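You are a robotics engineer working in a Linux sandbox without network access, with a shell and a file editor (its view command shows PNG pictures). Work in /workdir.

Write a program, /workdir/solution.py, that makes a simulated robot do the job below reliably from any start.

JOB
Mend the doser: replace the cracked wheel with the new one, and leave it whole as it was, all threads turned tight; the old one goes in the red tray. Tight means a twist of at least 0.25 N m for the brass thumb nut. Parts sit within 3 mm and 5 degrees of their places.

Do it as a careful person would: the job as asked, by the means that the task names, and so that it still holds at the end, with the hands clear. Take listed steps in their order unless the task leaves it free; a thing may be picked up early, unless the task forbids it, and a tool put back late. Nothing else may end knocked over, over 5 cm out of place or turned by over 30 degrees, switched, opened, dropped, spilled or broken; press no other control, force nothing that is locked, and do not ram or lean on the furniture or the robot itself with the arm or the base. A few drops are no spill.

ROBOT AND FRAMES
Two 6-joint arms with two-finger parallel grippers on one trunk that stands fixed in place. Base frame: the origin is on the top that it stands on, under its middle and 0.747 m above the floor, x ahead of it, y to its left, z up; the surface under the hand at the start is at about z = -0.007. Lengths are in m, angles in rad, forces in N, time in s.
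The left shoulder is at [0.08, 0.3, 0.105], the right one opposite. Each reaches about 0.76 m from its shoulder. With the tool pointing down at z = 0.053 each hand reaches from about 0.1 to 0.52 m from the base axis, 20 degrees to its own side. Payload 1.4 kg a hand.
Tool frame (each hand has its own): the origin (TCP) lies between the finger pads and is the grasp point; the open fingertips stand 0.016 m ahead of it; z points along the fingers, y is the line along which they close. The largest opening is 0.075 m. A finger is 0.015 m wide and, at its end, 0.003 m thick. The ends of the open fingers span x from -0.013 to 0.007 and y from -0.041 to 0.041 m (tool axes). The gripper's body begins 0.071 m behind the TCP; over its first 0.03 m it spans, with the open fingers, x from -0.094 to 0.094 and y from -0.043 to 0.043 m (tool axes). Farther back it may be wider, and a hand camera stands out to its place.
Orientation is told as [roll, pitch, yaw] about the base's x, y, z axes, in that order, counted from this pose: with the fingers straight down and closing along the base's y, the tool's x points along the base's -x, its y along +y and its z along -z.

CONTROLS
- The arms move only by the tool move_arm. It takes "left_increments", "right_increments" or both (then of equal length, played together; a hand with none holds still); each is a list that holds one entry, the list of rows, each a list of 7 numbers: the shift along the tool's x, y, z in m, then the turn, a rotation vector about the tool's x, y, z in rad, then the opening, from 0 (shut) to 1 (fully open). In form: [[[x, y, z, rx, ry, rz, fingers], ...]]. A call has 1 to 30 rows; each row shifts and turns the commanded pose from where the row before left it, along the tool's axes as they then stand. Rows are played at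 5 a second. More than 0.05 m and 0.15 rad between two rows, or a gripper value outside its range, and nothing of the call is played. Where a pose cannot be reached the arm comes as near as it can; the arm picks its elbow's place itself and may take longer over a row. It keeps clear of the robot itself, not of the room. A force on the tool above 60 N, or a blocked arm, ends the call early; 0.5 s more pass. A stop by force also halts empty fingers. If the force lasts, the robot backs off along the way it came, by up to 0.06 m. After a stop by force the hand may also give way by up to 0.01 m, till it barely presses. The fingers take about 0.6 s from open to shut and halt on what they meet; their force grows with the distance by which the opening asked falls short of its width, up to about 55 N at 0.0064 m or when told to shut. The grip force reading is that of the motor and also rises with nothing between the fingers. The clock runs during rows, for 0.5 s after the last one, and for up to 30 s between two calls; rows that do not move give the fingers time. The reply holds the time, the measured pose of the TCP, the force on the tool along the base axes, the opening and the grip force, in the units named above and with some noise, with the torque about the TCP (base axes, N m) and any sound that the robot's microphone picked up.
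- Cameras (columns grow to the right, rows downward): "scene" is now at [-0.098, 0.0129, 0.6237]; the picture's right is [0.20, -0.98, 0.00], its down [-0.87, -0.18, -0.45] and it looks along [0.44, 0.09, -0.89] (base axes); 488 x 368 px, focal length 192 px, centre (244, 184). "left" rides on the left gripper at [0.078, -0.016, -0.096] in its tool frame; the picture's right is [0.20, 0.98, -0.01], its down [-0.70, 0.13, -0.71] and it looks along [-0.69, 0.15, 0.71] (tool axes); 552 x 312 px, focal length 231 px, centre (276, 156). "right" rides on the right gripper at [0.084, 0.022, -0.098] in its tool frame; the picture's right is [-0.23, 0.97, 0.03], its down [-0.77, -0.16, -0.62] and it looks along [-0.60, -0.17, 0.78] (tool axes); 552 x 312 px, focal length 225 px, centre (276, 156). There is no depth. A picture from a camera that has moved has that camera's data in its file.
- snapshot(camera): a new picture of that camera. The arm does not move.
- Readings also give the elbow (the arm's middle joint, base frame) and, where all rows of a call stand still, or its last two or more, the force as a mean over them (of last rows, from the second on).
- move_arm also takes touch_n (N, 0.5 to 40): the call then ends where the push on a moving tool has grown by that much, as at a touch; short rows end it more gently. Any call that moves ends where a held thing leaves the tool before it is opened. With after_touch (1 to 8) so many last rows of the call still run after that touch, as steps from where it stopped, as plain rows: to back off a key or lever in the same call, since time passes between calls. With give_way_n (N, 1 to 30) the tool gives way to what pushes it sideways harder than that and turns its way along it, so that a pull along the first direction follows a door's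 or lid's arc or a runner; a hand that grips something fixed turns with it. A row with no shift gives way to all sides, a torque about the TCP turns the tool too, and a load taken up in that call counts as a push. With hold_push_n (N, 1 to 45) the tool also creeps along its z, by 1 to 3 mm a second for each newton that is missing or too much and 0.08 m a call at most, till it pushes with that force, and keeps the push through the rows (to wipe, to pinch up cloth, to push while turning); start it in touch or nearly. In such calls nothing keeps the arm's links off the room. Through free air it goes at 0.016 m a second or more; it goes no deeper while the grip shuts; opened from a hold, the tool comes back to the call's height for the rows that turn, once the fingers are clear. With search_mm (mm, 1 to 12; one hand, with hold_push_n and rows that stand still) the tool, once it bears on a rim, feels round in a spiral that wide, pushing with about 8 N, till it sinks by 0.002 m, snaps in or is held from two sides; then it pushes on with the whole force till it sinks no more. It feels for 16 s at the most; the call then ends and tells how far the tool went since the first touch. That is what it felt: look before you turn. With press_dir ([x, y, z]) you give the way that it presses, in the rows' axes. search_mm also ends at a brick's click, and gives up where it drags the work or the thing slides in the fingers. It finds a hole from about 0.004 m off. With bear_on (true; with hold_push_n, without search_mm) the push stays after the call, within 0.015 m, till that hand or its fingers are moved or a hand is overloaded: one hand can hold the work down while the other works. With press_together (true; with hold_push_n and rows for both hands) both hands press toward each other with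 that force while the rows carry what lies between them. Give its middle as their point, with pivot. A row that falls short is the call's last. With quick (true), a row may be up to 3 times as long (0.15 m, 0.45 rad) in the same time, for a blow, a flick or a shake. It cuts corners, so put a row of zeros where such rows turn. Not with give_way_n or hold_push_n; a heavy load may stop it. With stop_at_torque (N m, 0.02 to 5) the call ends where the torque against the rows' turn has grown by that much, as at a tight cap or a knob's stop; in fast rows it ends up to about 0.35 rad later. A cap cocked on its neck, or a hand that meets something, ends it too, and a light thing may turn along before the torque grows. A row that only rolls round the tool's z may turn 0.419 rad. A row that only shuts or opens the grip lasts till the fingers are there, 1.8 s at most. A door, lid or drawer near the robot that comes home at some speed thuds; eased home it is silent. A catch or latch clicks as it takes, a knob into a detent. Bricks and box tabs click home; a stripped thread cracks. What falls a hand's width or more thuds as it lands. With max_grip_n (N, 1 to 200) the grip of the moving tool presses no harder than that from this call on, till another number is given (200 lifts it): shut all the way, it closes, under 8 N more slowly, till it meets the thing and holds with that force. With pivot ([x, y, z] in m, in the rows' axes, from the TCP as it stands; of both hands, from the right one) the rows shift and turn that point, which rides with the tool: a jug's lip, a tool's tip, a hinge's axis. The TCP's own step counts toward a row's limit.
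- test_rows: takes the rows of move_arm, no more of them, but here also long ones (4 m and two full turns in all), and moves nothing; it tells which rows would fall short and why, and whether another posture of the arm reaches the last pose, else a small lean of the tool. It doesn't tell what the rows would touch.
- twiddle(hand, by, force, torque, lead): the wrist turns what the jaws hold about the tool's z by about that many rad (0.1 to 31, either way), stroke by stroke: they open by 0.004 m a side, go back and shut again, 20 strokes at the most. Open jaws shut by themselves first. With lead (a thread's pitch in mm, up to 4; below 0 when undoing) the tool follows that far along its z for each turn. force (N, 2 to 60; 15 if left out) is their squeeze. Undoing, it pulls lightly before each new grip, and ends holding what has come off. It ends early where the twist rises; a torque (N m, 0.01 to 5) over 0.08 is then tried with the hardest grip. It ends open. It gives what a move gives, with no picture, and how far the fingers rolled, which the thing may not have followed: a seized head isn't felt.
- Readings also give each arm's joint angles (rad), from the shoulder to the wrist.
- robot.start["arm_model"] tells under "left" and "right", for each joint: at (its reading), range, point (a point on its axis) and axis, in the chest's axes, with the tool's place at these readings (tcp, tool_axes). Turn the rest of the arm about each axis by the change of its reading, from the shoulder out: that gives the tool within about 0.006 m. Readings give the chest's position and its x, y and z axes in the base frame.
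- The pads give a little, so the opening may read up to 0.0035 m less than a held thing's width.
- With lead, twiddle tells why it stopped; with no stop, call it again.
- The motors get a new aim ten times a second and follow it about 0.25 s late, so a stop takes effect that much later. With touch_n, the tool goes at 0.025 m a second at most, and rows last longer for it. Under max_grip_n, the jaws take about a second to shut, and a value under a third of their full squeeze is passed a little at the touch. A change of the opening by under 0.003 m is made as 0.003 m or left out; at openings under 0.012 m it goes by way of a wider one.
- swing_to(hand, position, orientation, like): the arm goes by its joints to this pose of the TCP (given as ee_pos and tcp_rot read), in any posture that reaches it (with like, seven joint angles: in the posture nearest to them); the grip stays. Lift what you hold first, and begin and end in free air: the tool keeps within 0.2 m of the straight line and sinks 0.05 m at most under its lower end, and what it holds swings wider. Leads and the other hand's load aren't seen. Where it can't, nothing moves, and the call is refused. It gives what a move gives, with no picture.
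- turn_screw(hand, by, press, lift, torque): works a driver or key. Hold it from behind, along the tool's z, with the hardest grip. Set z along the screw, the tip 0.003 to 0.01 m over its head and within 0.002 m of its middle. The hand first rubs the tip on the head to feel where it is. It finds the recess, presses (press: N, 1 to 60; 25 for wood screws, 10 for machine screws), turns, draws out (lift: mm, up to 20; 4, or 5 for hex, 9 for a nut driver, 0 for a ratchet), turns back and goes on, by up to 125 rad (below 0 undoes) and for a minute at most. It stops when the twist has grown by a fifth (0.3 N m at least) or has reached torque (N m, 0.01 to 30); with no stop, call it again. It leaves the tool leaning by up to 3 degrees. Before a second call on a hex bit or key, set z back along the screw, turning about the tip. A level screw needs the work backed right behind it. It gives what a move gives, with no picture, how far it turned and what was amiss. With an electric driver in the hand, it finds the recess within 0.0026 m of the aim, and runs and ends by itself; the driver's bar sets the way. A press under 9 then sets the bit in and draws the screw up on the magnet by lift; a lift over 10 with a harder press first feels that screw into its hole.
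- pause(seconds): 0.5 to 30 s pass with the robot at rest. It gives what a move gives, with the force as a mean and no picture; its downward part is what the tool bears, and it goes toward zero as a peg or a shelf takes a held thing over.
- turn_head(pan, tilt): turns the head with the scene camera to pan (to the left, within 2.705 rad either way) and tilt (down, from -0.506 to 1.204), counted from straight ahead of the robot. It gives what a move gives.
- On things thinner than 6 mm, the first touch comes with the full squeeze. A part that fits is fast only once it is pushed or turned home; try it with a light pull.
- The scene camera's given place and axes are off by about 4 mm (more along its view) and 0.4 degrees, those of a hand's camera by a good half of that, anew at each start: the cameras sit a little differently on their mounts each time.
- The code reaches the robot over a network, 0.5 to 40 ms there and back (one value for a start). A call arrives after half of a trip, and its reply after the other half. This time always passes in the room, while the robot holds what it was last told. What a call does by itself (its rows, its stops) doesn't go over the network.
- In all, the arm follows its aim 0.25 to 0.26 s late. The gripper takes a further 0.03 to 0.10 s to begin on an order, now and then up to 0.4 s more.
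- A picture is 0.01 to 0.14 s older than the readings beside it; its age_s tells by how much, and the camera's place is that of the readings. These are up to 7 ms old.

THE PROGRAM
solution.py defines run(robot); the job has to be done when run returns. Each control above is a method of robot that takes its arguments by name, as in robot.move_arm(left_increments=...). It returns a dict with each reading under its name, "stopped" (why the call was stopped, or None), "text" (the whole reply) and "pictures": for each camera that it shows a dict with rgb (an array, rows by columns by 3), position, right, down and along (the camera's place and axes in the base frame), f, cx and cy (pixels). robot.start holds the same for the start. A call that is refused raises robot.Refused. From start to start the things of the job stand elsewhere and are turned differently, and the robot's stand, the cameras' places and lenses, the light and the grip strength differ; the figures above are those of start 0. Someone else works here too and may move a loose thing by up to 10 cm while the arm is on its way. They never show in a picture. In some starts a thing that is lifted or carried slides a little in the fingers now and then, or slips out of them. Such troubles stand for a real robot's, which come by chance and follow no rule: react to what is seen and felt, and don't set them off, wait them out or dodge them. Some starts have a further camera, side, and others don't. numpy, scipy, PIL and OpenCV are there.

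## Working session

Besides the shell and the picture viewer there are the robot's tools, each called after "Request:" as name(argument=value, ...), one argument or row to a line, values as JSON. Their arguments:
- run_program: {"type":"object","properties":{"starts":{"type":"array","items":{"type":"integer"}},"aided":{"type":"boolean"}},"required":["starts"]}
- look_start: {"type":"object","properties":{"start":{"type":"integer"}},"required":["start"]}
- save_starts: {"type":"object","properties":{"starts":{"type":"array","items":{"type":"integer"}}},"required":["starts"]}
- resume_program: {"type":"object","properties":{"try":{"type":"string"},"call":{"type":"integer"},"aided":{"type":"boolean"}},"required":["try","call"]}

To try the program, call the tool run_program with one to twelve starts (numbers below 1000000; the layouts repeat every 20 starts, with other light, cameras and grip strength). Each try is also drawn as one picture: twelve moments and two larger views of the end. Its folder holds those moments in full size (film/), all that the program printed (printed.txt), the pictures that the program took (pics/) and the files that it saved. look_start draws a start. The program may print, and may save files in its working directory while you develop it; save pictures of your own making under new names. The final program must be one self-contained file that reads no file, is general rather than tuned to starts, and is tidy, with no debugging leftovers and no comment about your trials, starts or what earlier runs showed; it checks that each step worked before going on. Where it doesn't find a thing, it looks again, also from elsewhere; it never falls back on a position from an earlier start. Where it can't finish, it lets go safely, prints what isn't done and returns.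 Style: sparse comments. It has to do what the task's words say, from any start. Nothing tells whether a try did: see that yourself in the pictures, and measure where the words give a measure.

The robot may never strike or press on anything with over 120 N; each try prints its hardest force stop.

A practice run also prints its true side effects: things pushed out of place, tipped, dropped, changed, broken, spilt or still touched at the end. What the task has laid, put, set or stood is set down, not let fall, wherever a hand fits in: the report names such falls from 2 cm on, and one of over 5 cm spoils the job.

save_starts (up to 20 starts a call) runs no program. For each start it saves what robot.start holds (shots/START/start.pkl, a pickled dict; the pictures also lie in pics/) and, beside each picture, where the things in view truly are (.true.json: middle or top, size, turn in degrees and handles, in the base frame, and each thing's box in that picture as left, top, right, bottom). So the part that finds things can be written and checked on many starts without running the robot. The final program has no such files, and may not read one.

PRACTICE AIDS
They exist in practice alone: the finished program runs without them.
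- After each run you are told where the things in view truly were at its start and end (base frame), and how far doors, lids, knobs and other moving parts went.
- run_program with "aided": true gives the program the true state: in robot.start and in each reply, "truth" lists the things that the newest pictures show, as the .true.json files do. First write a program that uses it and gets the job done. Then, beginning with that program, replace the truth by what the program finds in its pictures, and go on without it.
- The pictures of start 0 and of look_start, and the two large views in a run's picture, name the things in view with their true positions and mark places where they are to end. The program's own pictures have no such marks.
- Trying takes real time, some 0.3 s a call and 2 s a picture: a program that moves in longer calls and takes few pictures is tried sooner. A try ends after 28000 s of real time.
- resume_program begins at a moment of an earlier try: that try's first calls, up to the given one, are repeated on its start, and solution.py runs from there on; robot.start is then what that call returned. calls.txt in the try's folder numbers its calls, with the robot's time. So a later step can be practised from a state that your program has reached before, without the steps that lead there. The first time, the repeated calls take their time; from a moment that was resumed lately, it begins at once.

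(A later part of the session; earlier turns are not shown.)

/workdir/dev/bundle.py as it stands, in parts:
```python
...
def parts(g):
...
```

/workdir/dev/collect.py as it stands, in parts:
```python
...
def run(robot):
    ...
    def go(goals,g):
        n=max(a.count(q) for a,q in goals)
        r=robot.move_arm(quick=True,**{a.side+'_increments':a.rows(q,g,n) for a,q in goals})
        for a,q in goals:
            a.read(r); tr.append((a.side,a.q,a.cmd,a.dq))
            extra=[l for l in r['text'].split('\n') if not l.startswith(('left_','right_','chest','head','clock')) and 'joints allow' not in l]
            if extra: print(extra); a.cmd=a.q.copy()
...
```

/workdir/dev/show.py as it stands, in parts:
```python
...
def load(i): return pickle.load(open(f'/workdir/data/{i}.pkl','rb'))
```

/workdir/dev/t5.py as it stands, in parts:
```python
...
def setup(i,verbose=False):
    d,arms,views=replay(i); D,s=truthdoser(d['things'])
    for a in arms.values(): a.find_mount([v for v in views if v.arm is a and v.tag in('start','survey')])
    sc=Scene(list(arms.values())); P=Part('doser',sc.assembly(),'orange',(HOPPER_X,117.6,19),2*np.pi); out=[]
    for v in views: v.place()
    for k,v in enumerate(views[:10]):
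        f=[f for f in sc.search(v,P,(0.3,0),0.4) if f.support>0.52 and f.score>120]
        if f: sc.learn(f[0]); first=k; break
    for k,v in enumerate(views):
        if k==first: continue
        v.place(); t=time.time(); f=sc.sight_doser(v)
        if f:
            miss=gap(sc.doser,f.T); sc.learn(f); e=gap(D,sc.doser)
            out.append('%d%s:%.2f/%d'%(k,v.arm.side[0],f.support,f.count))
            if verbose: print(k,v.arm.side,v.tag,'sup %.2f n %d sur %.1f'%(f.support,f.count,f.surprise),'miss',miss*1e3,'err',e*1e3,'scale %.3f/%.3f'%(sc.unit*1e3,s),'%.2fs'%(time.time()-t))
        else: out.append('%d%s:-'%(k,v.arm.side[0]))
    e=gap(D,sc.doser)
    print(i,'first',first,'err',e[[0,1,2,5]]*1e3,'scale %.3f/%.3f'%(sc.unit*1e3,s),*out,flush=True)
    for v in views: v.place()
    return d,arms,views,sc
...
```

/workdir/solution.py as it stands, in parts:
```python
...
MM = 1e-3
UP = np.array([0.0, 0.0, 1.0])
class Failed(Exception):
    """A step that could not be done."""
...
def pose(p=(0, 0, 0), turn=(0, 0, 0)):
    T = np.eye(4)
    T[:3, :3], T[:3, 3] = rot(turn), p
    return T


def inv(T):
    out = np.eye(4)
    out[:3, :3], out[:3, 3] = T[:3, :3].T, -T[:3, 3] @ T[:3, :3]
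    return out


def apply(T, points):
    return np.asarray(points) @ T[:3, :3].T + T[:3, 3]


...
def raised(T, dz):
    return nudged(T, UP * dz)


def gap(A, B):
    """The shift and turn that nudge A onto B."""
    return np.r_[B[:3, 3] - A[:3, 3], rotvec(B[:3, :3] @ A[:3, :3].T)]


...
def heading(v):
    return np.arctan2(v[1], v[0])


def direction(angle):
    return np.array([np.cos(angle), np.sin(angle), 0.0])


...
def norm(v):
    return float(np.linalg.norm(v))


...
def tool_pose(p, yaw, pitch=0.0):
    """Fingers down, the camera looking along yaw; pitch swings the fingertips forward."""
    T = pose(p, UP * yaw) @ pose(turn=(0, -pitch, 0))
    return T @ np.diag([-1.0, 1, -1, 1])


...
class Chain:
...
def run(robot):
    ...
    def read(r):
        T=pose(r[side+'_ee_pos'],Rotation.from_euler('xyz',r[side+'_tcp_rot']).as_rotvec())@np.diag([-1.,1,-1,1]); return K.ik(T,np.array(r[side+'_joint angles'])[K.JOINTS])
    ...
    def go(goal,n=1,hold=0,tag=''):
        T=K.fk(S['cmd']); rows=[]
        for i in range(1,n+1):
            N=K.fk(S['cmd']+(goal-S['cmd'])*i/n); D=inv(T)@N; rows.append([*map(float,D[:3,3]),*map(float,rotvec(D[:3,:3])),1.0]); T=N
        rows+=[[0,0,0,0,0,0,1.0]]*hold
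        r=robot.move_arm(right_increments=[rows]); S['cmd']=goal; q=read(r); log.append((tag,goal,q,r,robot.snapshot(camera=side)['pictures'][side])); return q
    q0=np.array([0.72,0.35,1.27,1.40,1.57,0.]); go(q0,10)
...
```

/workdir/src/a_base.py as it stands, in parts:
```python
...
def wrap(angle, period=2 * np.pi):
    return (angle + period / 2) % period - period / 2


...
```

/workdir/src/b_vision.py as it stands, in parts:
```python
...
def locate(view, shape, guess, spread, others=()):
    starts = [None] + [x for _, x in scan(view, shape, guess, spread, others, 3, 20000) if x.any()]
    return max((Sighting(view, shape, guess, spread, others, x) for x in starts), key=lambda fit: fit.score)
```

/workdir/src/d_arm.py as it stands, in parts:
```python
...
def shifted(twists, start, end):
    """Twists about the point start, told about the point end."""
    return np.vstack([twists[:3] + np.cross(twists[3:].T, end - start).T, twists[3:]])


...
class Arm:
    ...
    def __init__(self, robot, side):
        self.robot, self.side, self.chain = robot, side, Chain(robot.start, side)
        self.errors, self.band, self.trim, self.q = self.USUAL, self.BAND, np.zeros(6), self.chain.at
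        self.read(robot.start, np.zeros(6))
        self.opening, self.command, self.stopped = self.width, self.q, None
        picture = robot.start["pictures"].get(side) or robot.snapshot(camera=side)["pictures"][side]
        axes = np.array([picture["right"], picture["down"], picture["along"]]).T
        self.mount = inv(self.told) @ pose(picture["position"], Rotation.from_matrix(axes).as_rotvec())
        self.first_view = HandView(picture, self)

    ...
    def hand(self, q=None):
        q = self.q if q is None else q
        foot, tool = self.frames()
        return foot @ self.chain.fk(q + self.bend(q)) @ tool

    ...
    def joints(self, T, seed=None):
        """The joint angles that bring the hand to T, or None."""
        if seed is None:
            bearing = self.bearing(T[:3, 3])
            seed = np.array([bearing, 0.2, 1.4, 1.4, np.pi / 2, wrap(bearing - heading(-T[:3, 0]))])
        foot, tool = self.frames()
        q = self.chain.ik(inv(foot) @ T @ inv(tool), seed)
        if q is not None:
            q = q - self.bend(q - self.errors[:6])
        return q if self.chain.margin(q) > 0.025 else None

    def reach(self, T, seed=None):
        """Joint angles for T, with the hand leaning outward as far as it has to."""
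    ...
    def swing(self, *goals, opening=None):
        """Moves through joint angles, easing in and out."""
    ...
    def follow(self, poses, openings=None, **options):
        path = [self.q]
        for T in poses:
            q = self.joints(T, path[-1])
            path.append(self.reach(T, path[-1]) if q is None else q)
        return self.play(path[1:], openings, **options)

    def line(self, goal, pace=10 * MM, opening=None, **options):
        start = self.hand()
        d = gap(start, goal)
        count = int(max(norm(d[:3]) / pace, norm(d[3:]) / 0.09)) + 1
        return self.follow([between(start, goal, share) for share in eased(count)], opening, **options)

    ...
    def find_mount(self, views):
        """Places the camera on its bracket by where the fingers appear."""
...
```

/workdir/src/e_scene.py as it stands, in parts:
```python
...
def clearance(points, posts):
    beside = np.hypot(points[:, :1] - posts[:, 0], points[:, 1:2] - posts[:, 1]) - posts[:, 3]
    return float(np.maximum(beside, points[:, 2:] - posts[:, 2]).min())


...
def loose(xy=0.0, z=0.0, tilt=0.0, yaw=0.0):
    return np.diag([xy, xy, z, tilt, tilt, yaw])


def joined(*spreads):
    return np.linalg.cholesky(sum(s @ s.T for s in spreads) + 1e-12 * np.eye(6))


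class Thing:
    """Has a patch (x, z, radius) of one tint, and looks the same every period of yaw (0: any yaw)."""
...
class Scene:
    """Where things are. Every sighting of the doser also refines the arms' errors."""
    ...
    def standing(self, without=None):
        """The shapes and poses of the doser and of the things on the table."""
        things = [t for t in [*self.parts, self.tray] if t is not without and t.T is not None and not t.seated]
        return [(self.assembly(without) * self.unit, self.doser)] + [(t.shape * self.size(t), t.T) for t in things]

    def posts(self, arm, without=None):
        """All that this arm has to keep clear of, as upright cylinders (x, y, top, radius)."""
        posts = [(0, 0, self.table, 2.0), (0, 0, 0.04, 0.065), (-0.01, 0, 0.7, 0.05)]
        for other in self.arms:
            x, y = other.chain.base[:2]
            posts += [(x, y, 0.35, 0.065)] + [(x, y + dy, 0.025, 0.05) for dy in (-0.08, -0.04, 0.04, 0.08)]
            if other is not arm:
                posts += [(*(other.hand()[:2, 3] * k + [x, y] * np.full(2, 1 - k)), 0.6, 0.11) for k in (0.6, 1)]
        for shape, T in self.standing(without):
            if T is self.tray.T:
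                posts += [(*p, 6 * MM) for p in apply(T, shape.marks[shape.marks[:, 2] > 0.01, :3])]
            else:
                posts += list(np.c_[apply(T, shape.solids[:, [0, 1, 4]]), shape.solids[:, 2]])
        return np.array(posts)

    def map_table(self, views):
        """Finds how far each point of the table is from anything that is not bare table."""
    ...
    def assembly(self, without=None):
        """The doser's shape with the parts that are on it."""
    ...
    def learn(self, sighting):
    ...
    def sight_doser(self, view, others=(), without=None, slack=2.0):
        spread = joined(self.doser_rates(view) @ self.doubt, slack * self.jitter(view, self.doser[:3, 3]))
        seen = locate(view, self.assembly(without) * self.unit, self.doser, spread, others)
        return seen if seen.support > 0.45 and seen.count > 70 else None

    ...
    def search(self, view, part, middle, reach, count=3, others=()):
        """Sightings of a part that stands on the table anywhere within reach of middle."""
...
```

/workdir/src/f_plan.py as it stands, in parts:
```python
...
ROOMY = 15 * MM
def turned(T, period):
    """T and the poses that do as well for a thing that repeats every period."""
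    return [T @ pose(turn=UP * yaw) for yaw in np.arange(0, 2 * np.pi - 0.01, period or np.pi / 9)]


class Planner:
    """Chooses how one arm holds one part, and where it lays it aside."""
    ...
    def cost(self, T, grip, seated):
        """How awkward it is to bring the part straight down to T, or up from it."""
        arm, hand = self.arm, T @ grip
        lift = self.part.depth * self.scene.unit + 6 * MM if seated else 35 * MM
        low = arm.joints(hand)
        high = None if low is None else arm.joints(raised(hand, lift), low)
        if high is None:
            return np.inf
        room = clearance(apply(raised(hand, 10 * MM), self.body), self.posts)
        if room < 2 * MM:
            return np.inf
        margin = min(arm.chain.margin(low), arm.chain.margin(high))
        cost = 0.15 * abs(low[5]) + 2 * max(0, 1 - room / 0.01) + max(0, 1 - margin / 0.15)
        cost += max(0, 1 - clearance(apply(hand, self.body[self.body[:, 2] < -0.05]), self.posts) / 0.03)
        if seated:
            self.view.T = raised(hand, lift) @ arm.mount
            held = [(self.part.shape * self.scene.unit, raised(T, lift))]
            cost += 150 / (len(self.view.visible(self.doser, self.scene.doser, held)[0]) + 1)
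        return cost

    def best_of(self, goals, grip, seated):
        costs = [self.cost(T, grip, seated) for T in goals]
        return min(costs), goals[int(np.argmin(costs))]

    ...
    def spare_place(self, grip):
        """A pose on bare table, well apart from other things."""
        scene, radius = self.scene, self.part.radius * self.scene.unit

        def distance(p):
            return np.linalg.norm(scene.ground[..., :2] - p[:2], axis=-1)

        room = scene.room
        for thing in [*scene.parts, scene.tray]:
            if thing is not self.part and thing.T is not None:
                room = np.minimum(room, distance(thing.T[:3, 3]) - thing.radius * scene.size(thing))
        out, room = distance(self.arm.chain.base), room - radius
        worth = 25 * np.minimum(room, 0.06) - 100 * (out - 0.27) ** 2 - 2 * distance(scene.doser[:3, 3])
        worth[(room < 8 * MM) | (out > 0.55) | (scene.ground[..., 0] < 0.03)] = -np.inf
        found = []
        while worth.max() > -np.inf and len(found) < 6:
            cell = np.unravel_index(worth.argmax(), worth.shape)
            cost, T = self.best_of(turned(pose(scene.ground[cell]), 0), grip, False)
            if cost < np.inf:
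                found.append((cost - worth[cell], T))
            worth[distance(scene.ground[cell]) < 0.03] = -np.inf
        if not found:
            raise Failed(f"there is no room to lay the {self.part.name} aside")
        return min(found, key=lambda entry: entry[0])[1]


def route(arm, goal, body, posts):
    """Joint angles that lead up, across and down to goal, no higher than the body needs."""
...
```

View /workdir/pics/a.png

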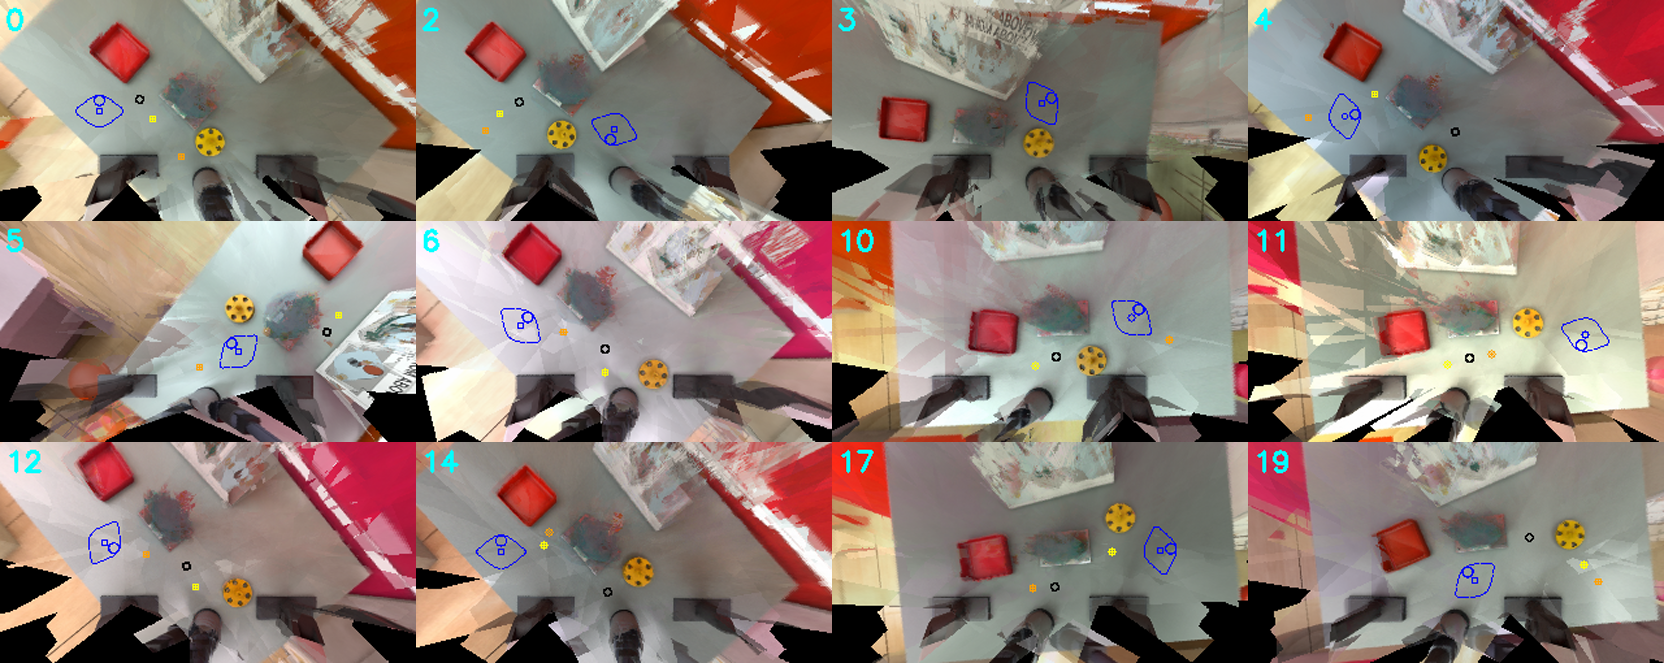

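```bash
cd /workdir && python - <<'EOF'
s=open('src/f_plan.py').read()
s=s.replace('''        if room < 2 * MM:
            return np.inf
        margin = min(arm.chain.margin(low), arm.chain.margin(high))
        cost = 0.15 * abs(low[5]) + 2 * max(0, 1 - room / 0.01) + max(0, 1 - margin / 0.15)
        cost += max(0, 1 - clearance(apply(hand, self.body[self.body[:, 2] < -0.05]), self.posts) / 0.03)
''','''        room_above = clearance(apply(hand, self.body[self.body[:, 2] < -0.06]), self.posts)
        if room < 2 * MM or room_above < ROOMY + 3 * MM:
            return np.inf
        margin = min(arm.chain.margin(low), arm.chain.margin(high))
        cost = 0.15 * abs(low[5]) + np.clip([2 - room / 0.005, 1 - room_above / 0.04, 1 - margin / 0.15], 0, 2).sum()
''')
s=s.replace('''        worth[(room < 8''','''        worth -= 8 * apply(inv(scene.doser), scene.ground)[..., 0].clip(0)
        worth[(room < 8''')
open('src/f_plan.py','w').write(s)
s=open('src/e_scene.py').read()
s=s.replace("(x, y, 0.35, 0.065)","(x, y, 0.2, 0.05)")
open('src/e_scene.py','w').write(s)
EOF
cat > src/g_job.py <<'EOF'


# ---------------------------------------------------------------- the job

class Job:
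    STROKE, LEAD = 3.6, 1.0 / (2 * np.pi)

    def __init__(self, robot):
        self.arms = [Arm(robot, side) for side in ("left", "right")]
        self.scene, self.arm = Scene(self.arms), self.arms[0]
        self.held = self.grasp = self.grip = None

    # looking

    def lookout(self, arm, point, height, roll):
        out = np.clip(norm((point - arm.chain.base)[:2]), 0.19, 0.42)
        bearing = arm.bearing(point)
        place = arm.chain.base * [1, 1, 0] + out * direction(bearing) + UP * (self.scene.table + height)
        return arm.reach(tool_pose(place, bearing - roll))

    def perch(self, arm, bearing, roll=0.0, pitch=0.3):
        bearing, roll = np.sign(arm.chain.base[1]) * np.array([bearing, roll])
        place = arm.chain.base * [1, 1, 0] + 0.2 * direction(bearing) + 0.2 * UP
        return arm.reach(tool_pose(place, bearing, pitch) @ pose(turn=UP * roll))

    def find_doser(self):
        scene, views = self.scene, []
        doser = Thing("doser", scene.assembly(), "orange", (HOPPER_X, 117.6, 19), 2 * np.pi)
        for arm in self.arms:
            arm.swing(arm.reach(raised(arm.hand(), 0.19 - arm.hand()[2, 3])))
        for bearing, pitch in ((0, 0.3), (-0.6, 0.6), (0.6, 0.6)):
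            fresh = [] if views else [arm.first_view for arm in self.arms]
            for arm in self.arms:
                for roll in (1.6, 0.55, -0.55, -1.6):
                    arm.swing(self.perch(arm, bearing, roll, pitch), opening=15 * MM)
                    fresh.append(arm.look())
                if not views:
                    arm.find_mount([view for view in fresh if view.arm is arm])
            views += fresh
            found = [fit for view in fresh for fit in scene.search(view, doser, (0.3, 0), 0.6)
                     if fit.support > 0.52 and fit.score > 120]
            if found:
                best = max(found, key=lambda fit: fit.score)
                scene.learn(best)
                for view in views:
                    if view is not best.view:
                        view.place()
                        self.see_doser(view)
                return views
        raise Failed("the doser is not in sight")

    def see_doser(self, view, without=None):
        others = [(self.held.shape * self.scene.unit, view.hand @ inv(self.grip))] if self.held else []
        seen = self.scene.sight_doser(view, others, without)
        note("doser", seen, self.scene.doser)
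        if seen and not self.held:
            in_camera = inv(view.T) @ seen.T
            self.scene.learn(seen)
            view.place()
            seen.T = view.T @ in_camera
        return seen

    def survey(self):
        scene, views = self.scene, self.find_doser()
        self.arm = min(self.arms, key=lambda arm: norm(arm.chain.base - scene.doser[:3, 3]))
        for arm in self.arms:
            if arm is not self.arm:
                arm.swing(self.perch(arm, 0.9))
        for y, roll in ((0, -1.6), (0.06, -0.8), (-0.06, -0.3), (-0.06, 0.8), (0.06, 1.2), (0, 1.6)):
            roll *= np.sign(self.arm.chain.base[1])
            self.travel(self.lookout(self.arm, apply(scene.doser, (0, y, 0)), 0.165, roll), 50 * MM)
            views.append(self.arm.look())
            self.see_doser(views[-1])
        for view in views:
            view.place()
        for thing in (scene.tray, scene.new):
            if not self.spot(thing, views):
                self.hunt(thing)
        scene.map_table(views)
        cover = scene.cover
        cover.T = Planner(scene, self.arm, cover).spare_place(tool_pose(cover.handle * scene.unit, 0))

    def spot(self, thing, views, reach=0.7):
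        """Looks for a thing on the table in these pictures."""
        scene = self.scene
        middle = (scene.doser if thing.T is None else thing.T)[:3, 3]
        found = [fit for view in views for fit in scene.search(view, thing, middle, reach, 3, scene.standing(thing))]
        note("spot " + thing.name, *found)
        found = [fit for fit in found if fit.support > 0.65 and fit.count > 0.4 * len(thing.shape.marks)]
        if found:
            thing.T = self.on_table(max(found, key=lambda fit: fit.score + 20 * (fit.view.arm is self.arm)).T)
        return bool(found)

    def on_table(self, T):
        return pose([*T[:2, 3], self.scene.table], UP * heading(T[:3, 0]))

    def hunt(self, thing):
        base = self.arm.chain.base
        places = [] if thing.T is None else [(thing.T[:3, 3], 0.15, roll) for roll in (0, 1.5, -1.5)]
        places += [(base + 0.3 * direction(bearing), 0.19, roll)
                   for roll in (0, 1.5, -1.5) for bearing in np.linspace(-1.2, 1.2, 4)]
        for place in places:
            self.travel(self.lookout(self.arm, *place), 15 * MM)
            if self.spot(thing, [self.arm.look()]):
                return
        raise Failed(f"the {thing.name} is not in sight")

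    def see_held(self, view):
        """Finds how the part sits between the fingers."""
        part, guess = self.held, view.hand @ inv(self.grasp)
        axes = np.kron(np.eye(2), view.hand[:3, :3])
        for slack in (1, 4):
            spread = axes @ np.diag([1.5 * MM * slack, 0.3 * MM, 0.7 * MM * slack, 0.008, 0.02 * slack, 0.001])
            spread = joined(shifted(spread, view.hand[:3, 3], guess[:3, 3]), self.spin(part, guess, 0.02 * slack))
            seen = locate(view, part.shape * self.scene.unit, guess, spread)
            note("held", seen, guess)
            if seen.support > 0.45:
                self.grip = inv(seen.T) @ view.hand
                return seen.T
        raise Failed(f"the {part.name} is not to be seen in the hand")

    def spin(self, part, T, angle):
        return shifted(loose(yaw=angle * (part.period > 0)), apply(T, part.handle * self.scene.unit), T[:3, 3])

    # moving

    def travel(self, goal, opening=None):
        arm, body = self.arm, self.arm.body(max(self.arm.width, opening or 0))
        if self.held:
            marks = self.held.shape.marks[:, :3] * self.scene.unit
            body = np.vstack([body, apply(inv(self.grip), marks * [1, 1, 0])])
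        arm.swing(*route(arm, goal, body, self.scene.posts(arm, self.held)), opening=opening)

    def settle(self, T, tolerance=0.7 * MM):
        for _ in range(4):
            self.arm.line(T)
            miss = gap(self.arm.hand(), T)
            note("settle", miss)
            if norm(miss[:2]) < tolerance and abs(miss[2]) < 1.2 * MM:
                break

    def choose_grip(self, part, T, goals, to_seat):
        grip = Planner(self.scene, self.arm, part).grip(T, goals, to_seat)[1]
        if grip is None:
            raise Failed(f"the {part.name} cannot be reached")
        return grip

    def opening(self, part):
        return part.width * self.scene.unit + 12 * MM

    def close_on(self, part, T):
        self.arm.grip(0.0)
        note("closed", self.arm.width, gap(T @ self.grip, self.arm.hand()))
        if abs(self.arm.width + MM - part.width * self.scene.unit) > 3 * MM:
            raise Failed(f"the fingers missed the {part.name}")
        self.held = part
        self.grasp = self.grip = inv(T) @ self.arm.hand()
        self.grasp[:3, 3] -= self.grasp[:3, 1] * (self.grasp[:3, 1] @ (self.grasp[:3, 3] - part.handle * self.scene.unit))

    def come_to_seat(self, part, grip):
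        """Brings the open fingers round a part on the doser; gives the part's pose."""
        scene, arm = self.scene, self.arm
        self.travel(arm.reach(raised(scene.seat(part) @ grip, 22 * MM)), self.opening(part))
        view = arm.look()
        seen = self.see_doser(view)
        T, self.grip = scene.seat(part, seen and seen.T), grip
        self.settle(T @ grip)
        return T

    def pull_off(self, part, goals=()):
        T = self.come_to_seat(part, self.choose_grip(part, self.scene.seat(part), goals, False))
        self.close_on(part, T)
        self.lift_off(part, T)

    def lift_off(self, part, T):
        arm = self.arm
        clear = raised(arm.hand(), (T @ self.grip)[2, 3] + part.depth * self.scene.unit + 6 * MM - arm.hand()[2, 3])
        for extra in (0, 8 * MM, 16 * MM):
            arm.line(raised(clear, extra), 5 * MM, free=False)
            note("lift", gap(clear, arm.hand()))
            if arm.hand()[2, 3] > clear[2, 3] - 5 * MM:
                part.seated = False
                self.see_held(arm.look())
                return
        raise Failed(f"the {part.name} does not come off")

    def pick_up(self, part, goals):
        scene, arm = self.scene, self.arm
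        for _ in range(5):
            grip = self.choose_grip(part, part.T, goals, True)
            self.travel(arm.reach(raised(part.T @ grip, 35 * MM)), self.opening(part) + 8 * MM)
            view = arm.look()
            spread = joined(scene.spread(view, part.T[:3, 3]), loose(2 * MM), self.spin(part, part.T, 0.03))
            seen = locate(view, part.shape * scene.unit, part.T, spread, scene.standing(part))
            note("lying", seen, part.T)
            if seen.support > 0.5:
                break
            if not self.spot(part, [view], 0.15):
                self.hunt(part)
        else:
            raise Failed(f"the {part.name} is not where it seemed to be")
        part.T, self.grip = self.on_table(seen.T), grip
        self.settle(seen.T @ grip)
        self.close_on(part, seen.T)
        arm.line(raised(arm.hand(), 15 * MM), 5 * MM)
        self.see_held(arm.look())

    def set_down(self, goals):
        arm, part = self.arm, self.held
        cost, T = Planner(self.scene, arm, part).best_of(goals, self.grip, False)
        self.travel(arm.reach(raised(T @ self.grip, 12 * MM)))
        self.see_held(arm.look())
        arm.line(raised(T @ self.grip, -4 * MM), 3 * MM, free=False)
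        note("down", gap(T @ self.grip, arm.hand()))
        part.T = self.on_table(arm.hand() @ inv(self.grip))
        self.release()

    def release(self):
        self.arm.grip(self.arm.width + 12 * MM)
        self.held = None
        self.arm.line(raised(self.arm.hand(), 25 * MM))

    def hold_over_seat(self, part, goal, height):
        """Brings the held part to this height over its seat by sight; gives the seat as seen."""
        arm = self.arm
        for attempt in range(10):
            view = arm.look()
            T = self.see_held(view)
            seen = self.see_doser(view)
            seat = (seen.T if seen else self.scene.doser) @ goal
            miss = gap(T, raised(seat, height))
            note("over", miss)
            if norm(miss[:2]) < (0.5 + 0.08 * attempt) * MM and abs(miss[2]) < 2 * MM and norm(miss[3:]) < 0.02:
                return seat
            self.settle(raised(seat, height) @ self.grip, 0.5 * MM)
        raise Failed(f"the {part.name} does not line up with its seat")

    def lower(self, goal):
        """Lets the hand down to goal in short pushes; gives how far above it the hand stays."""
        arm = self.arm
        while True:
            left = arm.hand()[2, 3] - goal[2, 3]
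            arm.line(raised(goal, max(left - 9 * MM, -4 * MM)), 2 * MM, free=False)
            note("lower", gap(goal, arm.hand()), arm)
            now = arm.hand()[2, 3] - goal[2, 3]
            if now < 0.5 * MM or now > left - 1.5 * MM:
                return now

    def bring_to_seat(self, part, goals, entry):
        scene, arm = self.scene, self.arm
        T = Planner(scene, arm, part).best_of(goals, self.grip, True)[1]
        self.travel(arm.reach(raised(T @ self.grip, part.depth * scene.unit + 8 * MM)))
        return self.hold_over_seat(part, inv(scene.doser) @ T, entry * scene.unit + 3 * MM)

    # threads

    def arc(self, axis, start, end, rise=0.0):
        """Hand poses that turn what it holds about the upright through axis, from one roll to another."""
        count, bearing = int(abs(end - start) / 0.38) + 1, self.arm.bearing(axis)
        return [tool_pose(axis + UP * rise * k / count, bearing - start - (end - start) * k / count)
                for k in range(1, count + 1)]

    def unscrew(self, nut):
        scene, arm, end = self.scene, self.arm, self.STROKE / 2
        seat, rise = scene.seat(nut), self.STROKE * self.LEAD * scene.unit
        yaw = arm.bearing(seat[:3, 3]) - end - heading(seat[:3, 0])
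        T = self.come_to_seat(nut, tool_pose(nut.handle * scene.unit, yaw))
        for stroke in range(20):
            axis = apply(T, nut.handle * scene.unit)
            self.close_on(nut, T)
            arm.follow(self.arc(axis + UP * MM, end, -end, rise), free=False)
            note("undone", arm.hand()[:3, 3] - axis, arm)
            arm.line(raised(arm.hand(), 10 * MM), 4 * MM, free=False)
            note("pulled", arm.hand()[:3, 3] - axis, arm)
            if (arm.hand() @ inv(self.grip))[2, 3] > T[2, 3] + 6 * MM:
                return self.lift_off(nut, seat)
            T, self.held = raised(T, rise * (stroke < 10)), None
            arm.grip(self.opening(nut))
            arm.follow(self.arc(axis + UP * rise, -end, end))
            self.settle(self.arc(axis + UP * rise, end, end)[0], 1.0 * MM)
        raise Failed(f"the {nut.name} does not come off")

    def screw_on(self, nut):
        scene, arm, end = self.scene, self.arm, self.STROKE / 2
        seat = scene.seat(nut)
        self.pick_up(nut, ())
        yaw = arm.bearing(seat[:3, 3]) + end - heading(-self.grip[:3, 0])
        seat = self.bring_to_seat(nut, [pose(seat[:3, 3], UP * yaw)], nut.depth)
        height = self.lower(raised(seat @ self.grip, 6 * MM)) + 6 * MM
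        rise = self.STROKE * self.LEAD * scene.unit
        for stroke in range(13):
            axis = apply(seat, nut.handle * scene.unit) + UP * height
            arm.follow(self.arc(axis - UP * 3 * MM, -end, end, -rise), free=False)
            note("turned", arm.hand()[:3, 3] - axis, arm)
            if stroke == 0:
                arm.line(raised(arm.hand(), 10 * MM), 4 * MM, free=False)
                note("pulled", arm.hand()[:3, 3] - axis, arm)
                if arm.hand()[2, 3] > axis[2] + 5 * MM:
                    raise Failed(f"the {nut.name} has not taken the thread")
            height, self.held, nut.seated = max(height - rise, 0), None, True
            arm.grip(self.opening(nut))
            arm.follow(self.arc(axis - UP * rise, end, -end))
            self.settle(self.arc(axis - UP * rise, -end, -end)[0], 1.0 * MM)
            self.close_on(nut, raised(seat, height))
        self.release()

    # steps

    def take_off(self, part):
        if part in self.scene.nuts:
            self.unscrew(part)
        else:
            self.pull_off(part)
        self.set_down([Planner(self.scene, self.arm, part).spare_place(self.grip)])

    def discard(self, part):
        goals = turned(raised(self.scene.tray.T, 3 * MM), 0)
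        self.pull_off(part, goals)
        self.set_down(goals)

    def put_on(self, part):
        scene = self.scene
        goals = turned(scene.seat(part), part.period or 2 * np.pi)
        self.pick_up(part, goals)
        seat = self.bring_to_seat(part, goals, STUD_TOP - part.seat[2] if part is scene.cover else part.depth)
        left = self.lower(seat @ self.grip)
        if part is scene.knob:
            self.arm.line(raised(seat @ self.grip, -20 * MM), 3 * MM, free=False)
            note("pushed", gap(seat @ self.grip, self.arm.hand()), self.arm)
        elif left > 2 * MM:
            raise Failed(f"the {part.name} does not go home")
        part.seated = True
        self.release()

    def steps(self):
        scene = self.scene
        return [*[(self.take_off, part) for part in (scene.knob, *scene.nuts, scene.cover)],
                (self.discard, scene.old), (self.put_on, scene.new), (self.put_on, scene.cover),
                *[(self.screw_on, nut) for nut in scene.nuts], (self.put_on, scene.knob)]
EOF
cat > dev/tail.py <<'EOF'


# ---- development harness
import pickle, time, traceback
np.set_printoptions(precision=1, suppress=True, linewidth=220)
DEV = dict(calls=0, truth={}, reply={}, clock=0, job=None, views=[], pics=0)
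LOG = open('log.txt', 'w')
def note(tag, *args):
    out = []; seen = None
    for a in args:
        if isinstance(a, Sighting): seen = a; out.append('%.2f/%d/%.1f' % (a.support, a.count, getattr(a, 'surprise', 0)))
        elif isinstance(a, Arm): out.append('F%s T%s w%.1f' % (a.force, a.torque * 100, a.width * 1e3))
        elif isinstance(a, np.ndarray) and a.shape == (4, 4): out.append(str(gap(a, seen.T) * 1e3) if seen else '-')
        elif isinstance(a, (np.ndarray, float)): out.append(str(np.round(a * 1e3, 1)))
        else: out.append(str(a))
    print('  [%d %.0fs]' % (DEV['calls'], DEV['clock']), tag, ' '.join(' '.join(out).split()), file=LOG, flush=True)
class Spy:
    def __init__(s, robot): s._r = robot; s.start = robot.start; s.Refused = robot.Refused
    def __getattr__(s, name):
        def call(**kw):
            r = getattr(s._r, name)(**kw); DEV['calls'] += 1; DEV['clock'] = r.get('clock', DEV['clock'])
            if name != 'snapshot':
                extra = [l for l in r['text'].split('\n') if l and not l.startswith(('left_', 'right_', 'chest', 'head', 'clock')) and 'joints allow' not in l]
                if extra: note('TEXT', str(extra)[:300])
            else: DEV['truth'] = [t for t in r.get('truth', []) if 'centre' in t]; DEV['pics'] += 1
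            return r
        return call
_look = Arm.look
def look(self):
    v = _look(self); job = DEV['job']; sc = job.scene
    DEV['views'].append(dict(call=DEV['calls'], side=self.side, png=cv2.imencode('.png', v.rgb)[1], f=v.f, c=v.centre + 0.5, q=v.q, w=v.width_read, truth=DEV['truth'], state=state(job, False)))
    return v
Arm.look = look
def state(job, full=True):
    sc = job.scene
    s = dict(arms=[{k: copy.copy(v) for k, v in a.__dict__.items() if k not in ('robot', 'chain', 'first_view')} for a in job.arms],
             scene={k: copy.copy(getattr(sc, k, None)) for k in ('doser', 'first', 'unit', 'table', 'x', 'doubt') + (('ground', 'room') if full else ())},
             things=[{k: copy.copy(v) for k, v in t.__dict__.items() if k != 'shape'} for t in sc.parts + [sc.tray]], arm=job.arms.index(job.arm),
             held=None if job.held is None else sc.parts.index(job.held), job={k: copy.copy(v) for k, v in job.__dict__.items() if k not in ('arms', 'arm', 'scene', 'held')})
    if full: s['records'] = [(job.arms.index(r.arm), *r[1:]) for r in sc.records]
    return s
def restore(job, s):
    sc = job.scene
    for a, d in zip(job.arms, s['arms']): a.__dict__.update(d)
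    sc.__dict__.update(s['scene']); job.__dict__.update(s['job']); job.arm = job.arms[s['arm']]
    for t, d in zip(sc.parts + [sc.tray], s['things']): t.__dict__.update({k: v for k, v in d.items() if k in ('T', 'seated', 'seat', 'turn')})
    job.held = None if s['held'] is None else sc.parts[s['held']]
    sc.records = [Record(job.arms[r[0]], *r[1:]) for r in s.get('records', [])]
def run(robot):
    job = DEV['job'] = Job(Spy(robot)); states = {}; t0 = time.time()
    try:
        if RESUME: restore(job, pickle.load(open('/workdir/runs/%s/states.pkl' % RESUME[0], 'rb'))[RESUME[1]])
        else: job.survey()
        if 'experiment' in globals(): return experiment(job)
        for k, (step, part) in list(enumerate(job.steps()))[RESUME[1] if RESUME else 0:LAST]:
            states[k] = state(job); note('=== step', k, step.__name__, part.name, 'band', job.arm.band, 'trim', job.arm.trim)
            step(part)
        print('all steps done')
    except Exception as e:
        note('EXC', traceback.format_exc()); print('ended:', repr(e))
    finally:
        print('calls', DEV['calls'], 'pics', DEV['pics'], 'clock', DEV['clock'], 'real %.0f' % (time.time() - t0))
        pickle.dump(states, open('states.pkl', 'wb')); pickle.dump(DEV['views'], open('views.pkl', 'wb'))
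EOF
cat > build.sh <<'EOF'
#!/bin/bash
# build.sh [RESUME-tuple] [LAST] [extra file]
cd /workdir; { cat src/*.py dev/tail.py; echo "RESUME=${1:-None}; LAST=${2:-None}"; [ -n "$3" ] && cat "$3"; } > solution.py; python -m py_compile solution.py
EOF
chmod +x build.sh; ./build.sh; cd dev; export OMP_NUM_THREADS=1 OPENBLAS_NUM_THREADS=1; python -W ignore t9.py ../pics/a.png 3 5 16
```

```text
3 6s knob 1.6 l r0.15 roll0.5 p0.00>r0.28 roll-0.2 z0.16 | left  0.8 l r0.15 roll-0.9 p0.00>r0.23 roll-0.1 z0.12 | right 0.6 l r0.20 roll0.5 p0.00>r0.27 roll0.4 z0.12 | cover 1.0 l r0.19 roll0.7 p0.00>r0.43 roll0.1 z0.15 | cra 1.1 l r0.15 roll0.5 p0.00>r0.27 roll0.1 | new 1.6 l r0.30 roll-0.0 p0.00>r0.15 roll0.7 | new 4.9 r r0.32 roll-0.7 p0.60>r0.55 roll-0.4
5 7s knob 0.5 r r0.25 roll-0.7 p0.00>r0.34 roll-0.2 z0.16 | left  0.8 r r0.32 roll-0.6 p0.00>r0.26 roll-0.2 z0.12 | right 0.7 r r0.19 roll-0.7 p0.00>r0.36 roll0.1 z0.12 | cover 1.0 r r0.23 roll-1.0 p0.00>r0.20 roll0.3 z0.16 | cra 2.5 r r0.25 roll-1.5 p0.30>r0.54 roll1.9 | new 1.6 r r0.34 roll0.2 p0.00>r0.25 roll-1.2
16 6s knob 0.9 l r0.30 roll-0.3 p0.15>r0.29 roll0.2 z0.16 | left  0.6 l r0.33 roll-0.5 p0.00>r0.19 roll0.3 z0.15 | right 0.6 l r0.28 roll-0.1 p0.00>r0.22 roll1.2 z0.12 | cover 1.2 l r0.34 roll1.7 p0.00>r0.25 roll0.1 z0.16 | cra 1.2 l r0.30 roll-0.5 p0.00>r0.45 roll-1.3 | new 1.1 l r0.28 roll0.2 p0.00>r0.30 roll-0.5 | new 6.5 r r0.38 roll-0.2 p0.75>r0.58 roll-0.3
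```

Request:
run_program(
  starts=[11,4],
  aided=true,
)

```text
start 11: the program ran to its end; ended at 3 s after 2 calls; force stops 0; side effects: none; picture: runs/015_start11/film.png
truly, at the start (base frame, m): new wheel middle [0.3, -0.279, 0.01], turned 91.0 degrees; doser cover middle [0.313, -0.068, 0.092], turned -85.0 degrees; brass thumb nut middle [0.306, 0.012, 0.077], turned -85.0 degrees; brass thumb nut middle [0.319, -0.148, 0.077], turned -85.0 degrees; black doser knob middle [0.313, -0.068, 0.099], turned -85.0 degrees; cracked wheel middle [0.313, -0.068, 0.068], turned -85.0 degrees; red tray top [0.264, 0.181, -0.003], turned -81.0 degrees; red tray middle [0.264, 0.181, 0.006], turned -81.0 degrees; leaflet middle [0.598, -0.022, 0.132], turned -94.0 degrees
truly, at the end (base frame, m): new wheel middle [0.3, -0.279, 0.01], turned 91.0 degrees; doser cover middle [0.313, -0.068, 0.092], turned -85.0 degrees; brass thumb nut middle [0.306, 0.012, 0.077], turned -85.0 degrees; brass thumb nut middle [0.319, -0.148, 0.077], turned -85.0 degrees; black doser knob middle [0.313, -0.068, 0.099], turned -85.0 degrees; cracked wheel middle [0.313, -0.068, 0.068], turned -85.0 degrees; red tray top [0.264, 0.181, -0.003], turned -81.0 degrees; red tray middle [0.264, 0.181, 0.006], turned -81.0 degrees; leaflet middle [0.598, -0.022, 0.132], turned -94.0 degrees
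ended: Failed('the left arm cannot reach [0.3 0.3 0.2]')
calls 2 pics 0 clock 2.8 real 2

start 4: the program ran to its end; ended at 3 s after 2 calls; force stops 0; side effects: none; picture: runs/015_start4/film.png
truly, at the start (base frame, m): new wheel middle [0.092, 0.093, 0.016], turned -44.0 degrees; doser cover middle [0.299, 0.166, 0.092], turned -132.0 degrees; brass thumb nut middle [0.348, 0.221, 0.078], turned -132.0 degrees; brass thumb nut middle [0.249, 0.111, 0.078], turned -132.0 degrees; black doser knob middle [0.299, 0.166, 0.098], turned -132.0 degrees; cracked wheel middle [0.299, 0.166, 0.07], turned -132.0 degrees; red tray top [0.478, 0.385, 0.004], turned -121.0 degrees; red tray middle [0.478, 0.385, 0.012], turned -121.0 degrees; leaflet middle [0.602, -0.017, 0.13], turned -125.0 degrees
truly, at the end (base frame, m): new wheel middle [0.092, 0.093, 0.016], turned -44.0 degrees; doser cover middle [0.299, 0.166, 0.092], turned -132.0 degrees; brass thumb nut middle [0.348, 0.221, 0.078], turned -132.0 degrees; brass thumb nut middle [0.249, 0.111, 0.078], turned -132.0 degrees; black doser knob middle [0.299, 0.166, 0.098], turned -132.0 degrees; cracked wheel middle [0.299, 0.166, 0.07], turned -132.0 degrees; red tray top [0.478, 0.385, 0.004], turned -121.0 degrees; red tray middle [0.478, 0.385, 0.012], turned -121.0 degrees; leaflet middle [0.602, -0.017, 0.13], turned -125.0 degrees
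ended: Failed('the left arm cannot reach [0.3 0.3 0.2]')
calls 2 pics 0 clock 2.5 real 2
```

```bash
cd /workdir && python - <<'EOF'
s=open('src/d_arm.py').read()
s=s.replace('''            seed = np.array([bearing, 0.2, 1.4, 1.4, np.pi / 2, wrap(bearing - heading(-T[:3, 0]))])
''','''            seed = np.array([bearing, 0.2, 1.4, 1.4, np.pi / 2, wrap(heading(-T[:3, 0]) - bearing)])
            seed[[0, 5]] *= np.sign(self.chain.axes[[0, 5], 2])
''')
open('src/d_arm.py','w').write(s)
EOF
./build.sh; cd dev; export OMP_NUM_THREADS=1 OPENBLAS_NUM_THREADS=1; python -W ignore t9.py ../pics/a.png 3 12
```

```text
3 6s knob 1.4 l r0.15 roll-1.9 p0.00>r0.20 roll0.4 z0.16 | left  0.8 l r0.15 roll-0.9 p0.00>r0.25 roll-0.1 z0.12 | right 0.6 l r0.20 roll0.5 p0.00>r0.20 roll0.6 z0.12 | cover 1.0 l r0.19 roll0.7 p0.00>r0.43 roll0.1 z0.15 | cra 1.1 l r0.15 roll0.5 p0.00>r0.27 roll0.1 | new 1.2 l r0.30 roll-0.3 p0.00>r0.15 roll0.5 | new 4.9 r r0.32 roll-0.7 p0.60>r0.55 roll-0.4
12 7s knob 1.0 l r0.35 roll-0.5 p0.15>r0.27 roll-0.1 z0.16 | left  0.9 l r0.39 roll1.8 p0.00>r0.27 roll0.0 z0.16 | right 0.6 l r0.32 roll-0.0 p0.00>r0.19 roll-0.9 z0.12 | cover 1.6 l r0.39 roll1.7 p0.15>r0.23 roll0.0 z0.16 | cra 2.5 l r0.35 roll1.9 p0.30>r0.51 roll1.8 | new 2.1 l r0.42 roll-0.4 p0.00>r0.35 roll-0.9 | new 5.3 r r0.20 roll-1.9 p0.60>r0.56 roll-0.2
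```

Request:
run_program(
  starts=[11,4],
  aided=true,
)

```text
start 11: the program ran to its end; ended at 290 s after 205 calls; force stops 0; side effects: doser cover is still touched; picture: runs/016_start11/film.png
truly, at the start (base frame, m): new wheel middle [0.3, -0.279, 0.01], turned 91.0 degrees; doser cover middle [0.313, -0.068, 0.092], turned -85.0 degrees; brass thumb nut middle [0.306, 0.012, 0.077], turned -85.0 degrees; brass thumb nut middle [0.319, -0.148, 0.077], turned -85.0 degrees; black doser knob middle [0.313, -0.068, 0.099], turned -85.0 degrees; cracked wheel middle [0.313, -0.068, 0.068], turned -85.0 degrees; red tray top [0.264, 0.181, -0.003], turned -81.0 degrees; red tray middle [0.264, 0.181, 0.006], turned -81.0 degrees; leaflet middle [0.598, -0.022, 0.132], turned -94.0 degrees
truly, at the end (base frame, m): new wheel middle [0.3, -0.279, 0.01], turned 91.0 degrees; doser cover middle [0.347, -0.107, 0.056], turned -123.0 degrees; brass thumb nut middle [0.137, 0.035, 0.001], turned -103.0 degrees; brass thumb nut middle [0.181, -0.156, 0.001], turned -44.0 degrees; black doser knob middle [0.157, -0.051, 0.006], turned -170.0 degrees; cracked wheel middle [0.312, -0.068, 0.068], turned -86.0 degrees; red tray top [0.264, 0.181, -0.003], turned -81.0 degrees; leaflet middle [0.598, -0.022, 0.132], turned -94.0 degrees; red tray middle [0.264, 0.181, 0.006], turned -81.0 degrees
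ended: Failed('the fingers missed the cracked wheel')
calls 205 pics 27 clock 289.6 real 301

start 4: the program ran to its end; ended at 294 s after 197 calls; force stops 0; side effects: none; picture: runs/016_start4/film.png
truly, at the start (base frame, m): new wheel middle [0.092, 0.093, 0.016], turned -44.0 degrees; doser cover middle [0.299, 0.166, 0.092], turned -132.0 degrees; brass thumb nut middle [0.348, 0.221, 0.078], turned -132.0 degrees; brass thumb nut middle [0.249, 0.111, 0.078], turned -132.0 degrees; black doser knob middle [0.299, 0.166, 0.098], turned -132.0 degrees; cracked wheel middle [0.299, 0.166, 0.07], turned -132.0 degrees; red tray top [0.478, 0.385, 0.004], turned -121.0 degrees; red tray middle [0.478, 0.385, 0.012], turned -121.0 degrees; leaflet middle [0.602, -0.017, 0.13], turned -125.0 degrees
truly, at the end (base frame, m): new wheel middle [0.092, 0.093, 0.016], turned -44.0 degrees; doser cover middle [0.347, 0.313, 0.029], turned 124.0 degrees; brass thumb nut middle [0.165, 0.042, 0.007], turned -31.0 degrees; brass thumb nut middle [0.232, 0.57, 0.007], turned 124.0 degrees; black doser knob middle [0.261, 0.309, 0.012], turned -168.0 degrees; cracked wheel middle [0.299, 0.166, 0.07], turned -132.0 degrees; red tray top [0.484, 0.393, 0.004], turned -125.0 degrees; red tray middle [0.484, 0.393, 0.012], turned -125.0 degrees; leaflet middle [0.602, -0.017, 0.13], turned -125.0 degrees
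ended: Failed('the left arm was stopped: stopped in row 11 (left hand): the held thing left the tool; the commanded pose is now the measured one')
calls 197 pics 26 clock 293.8 real 315
```

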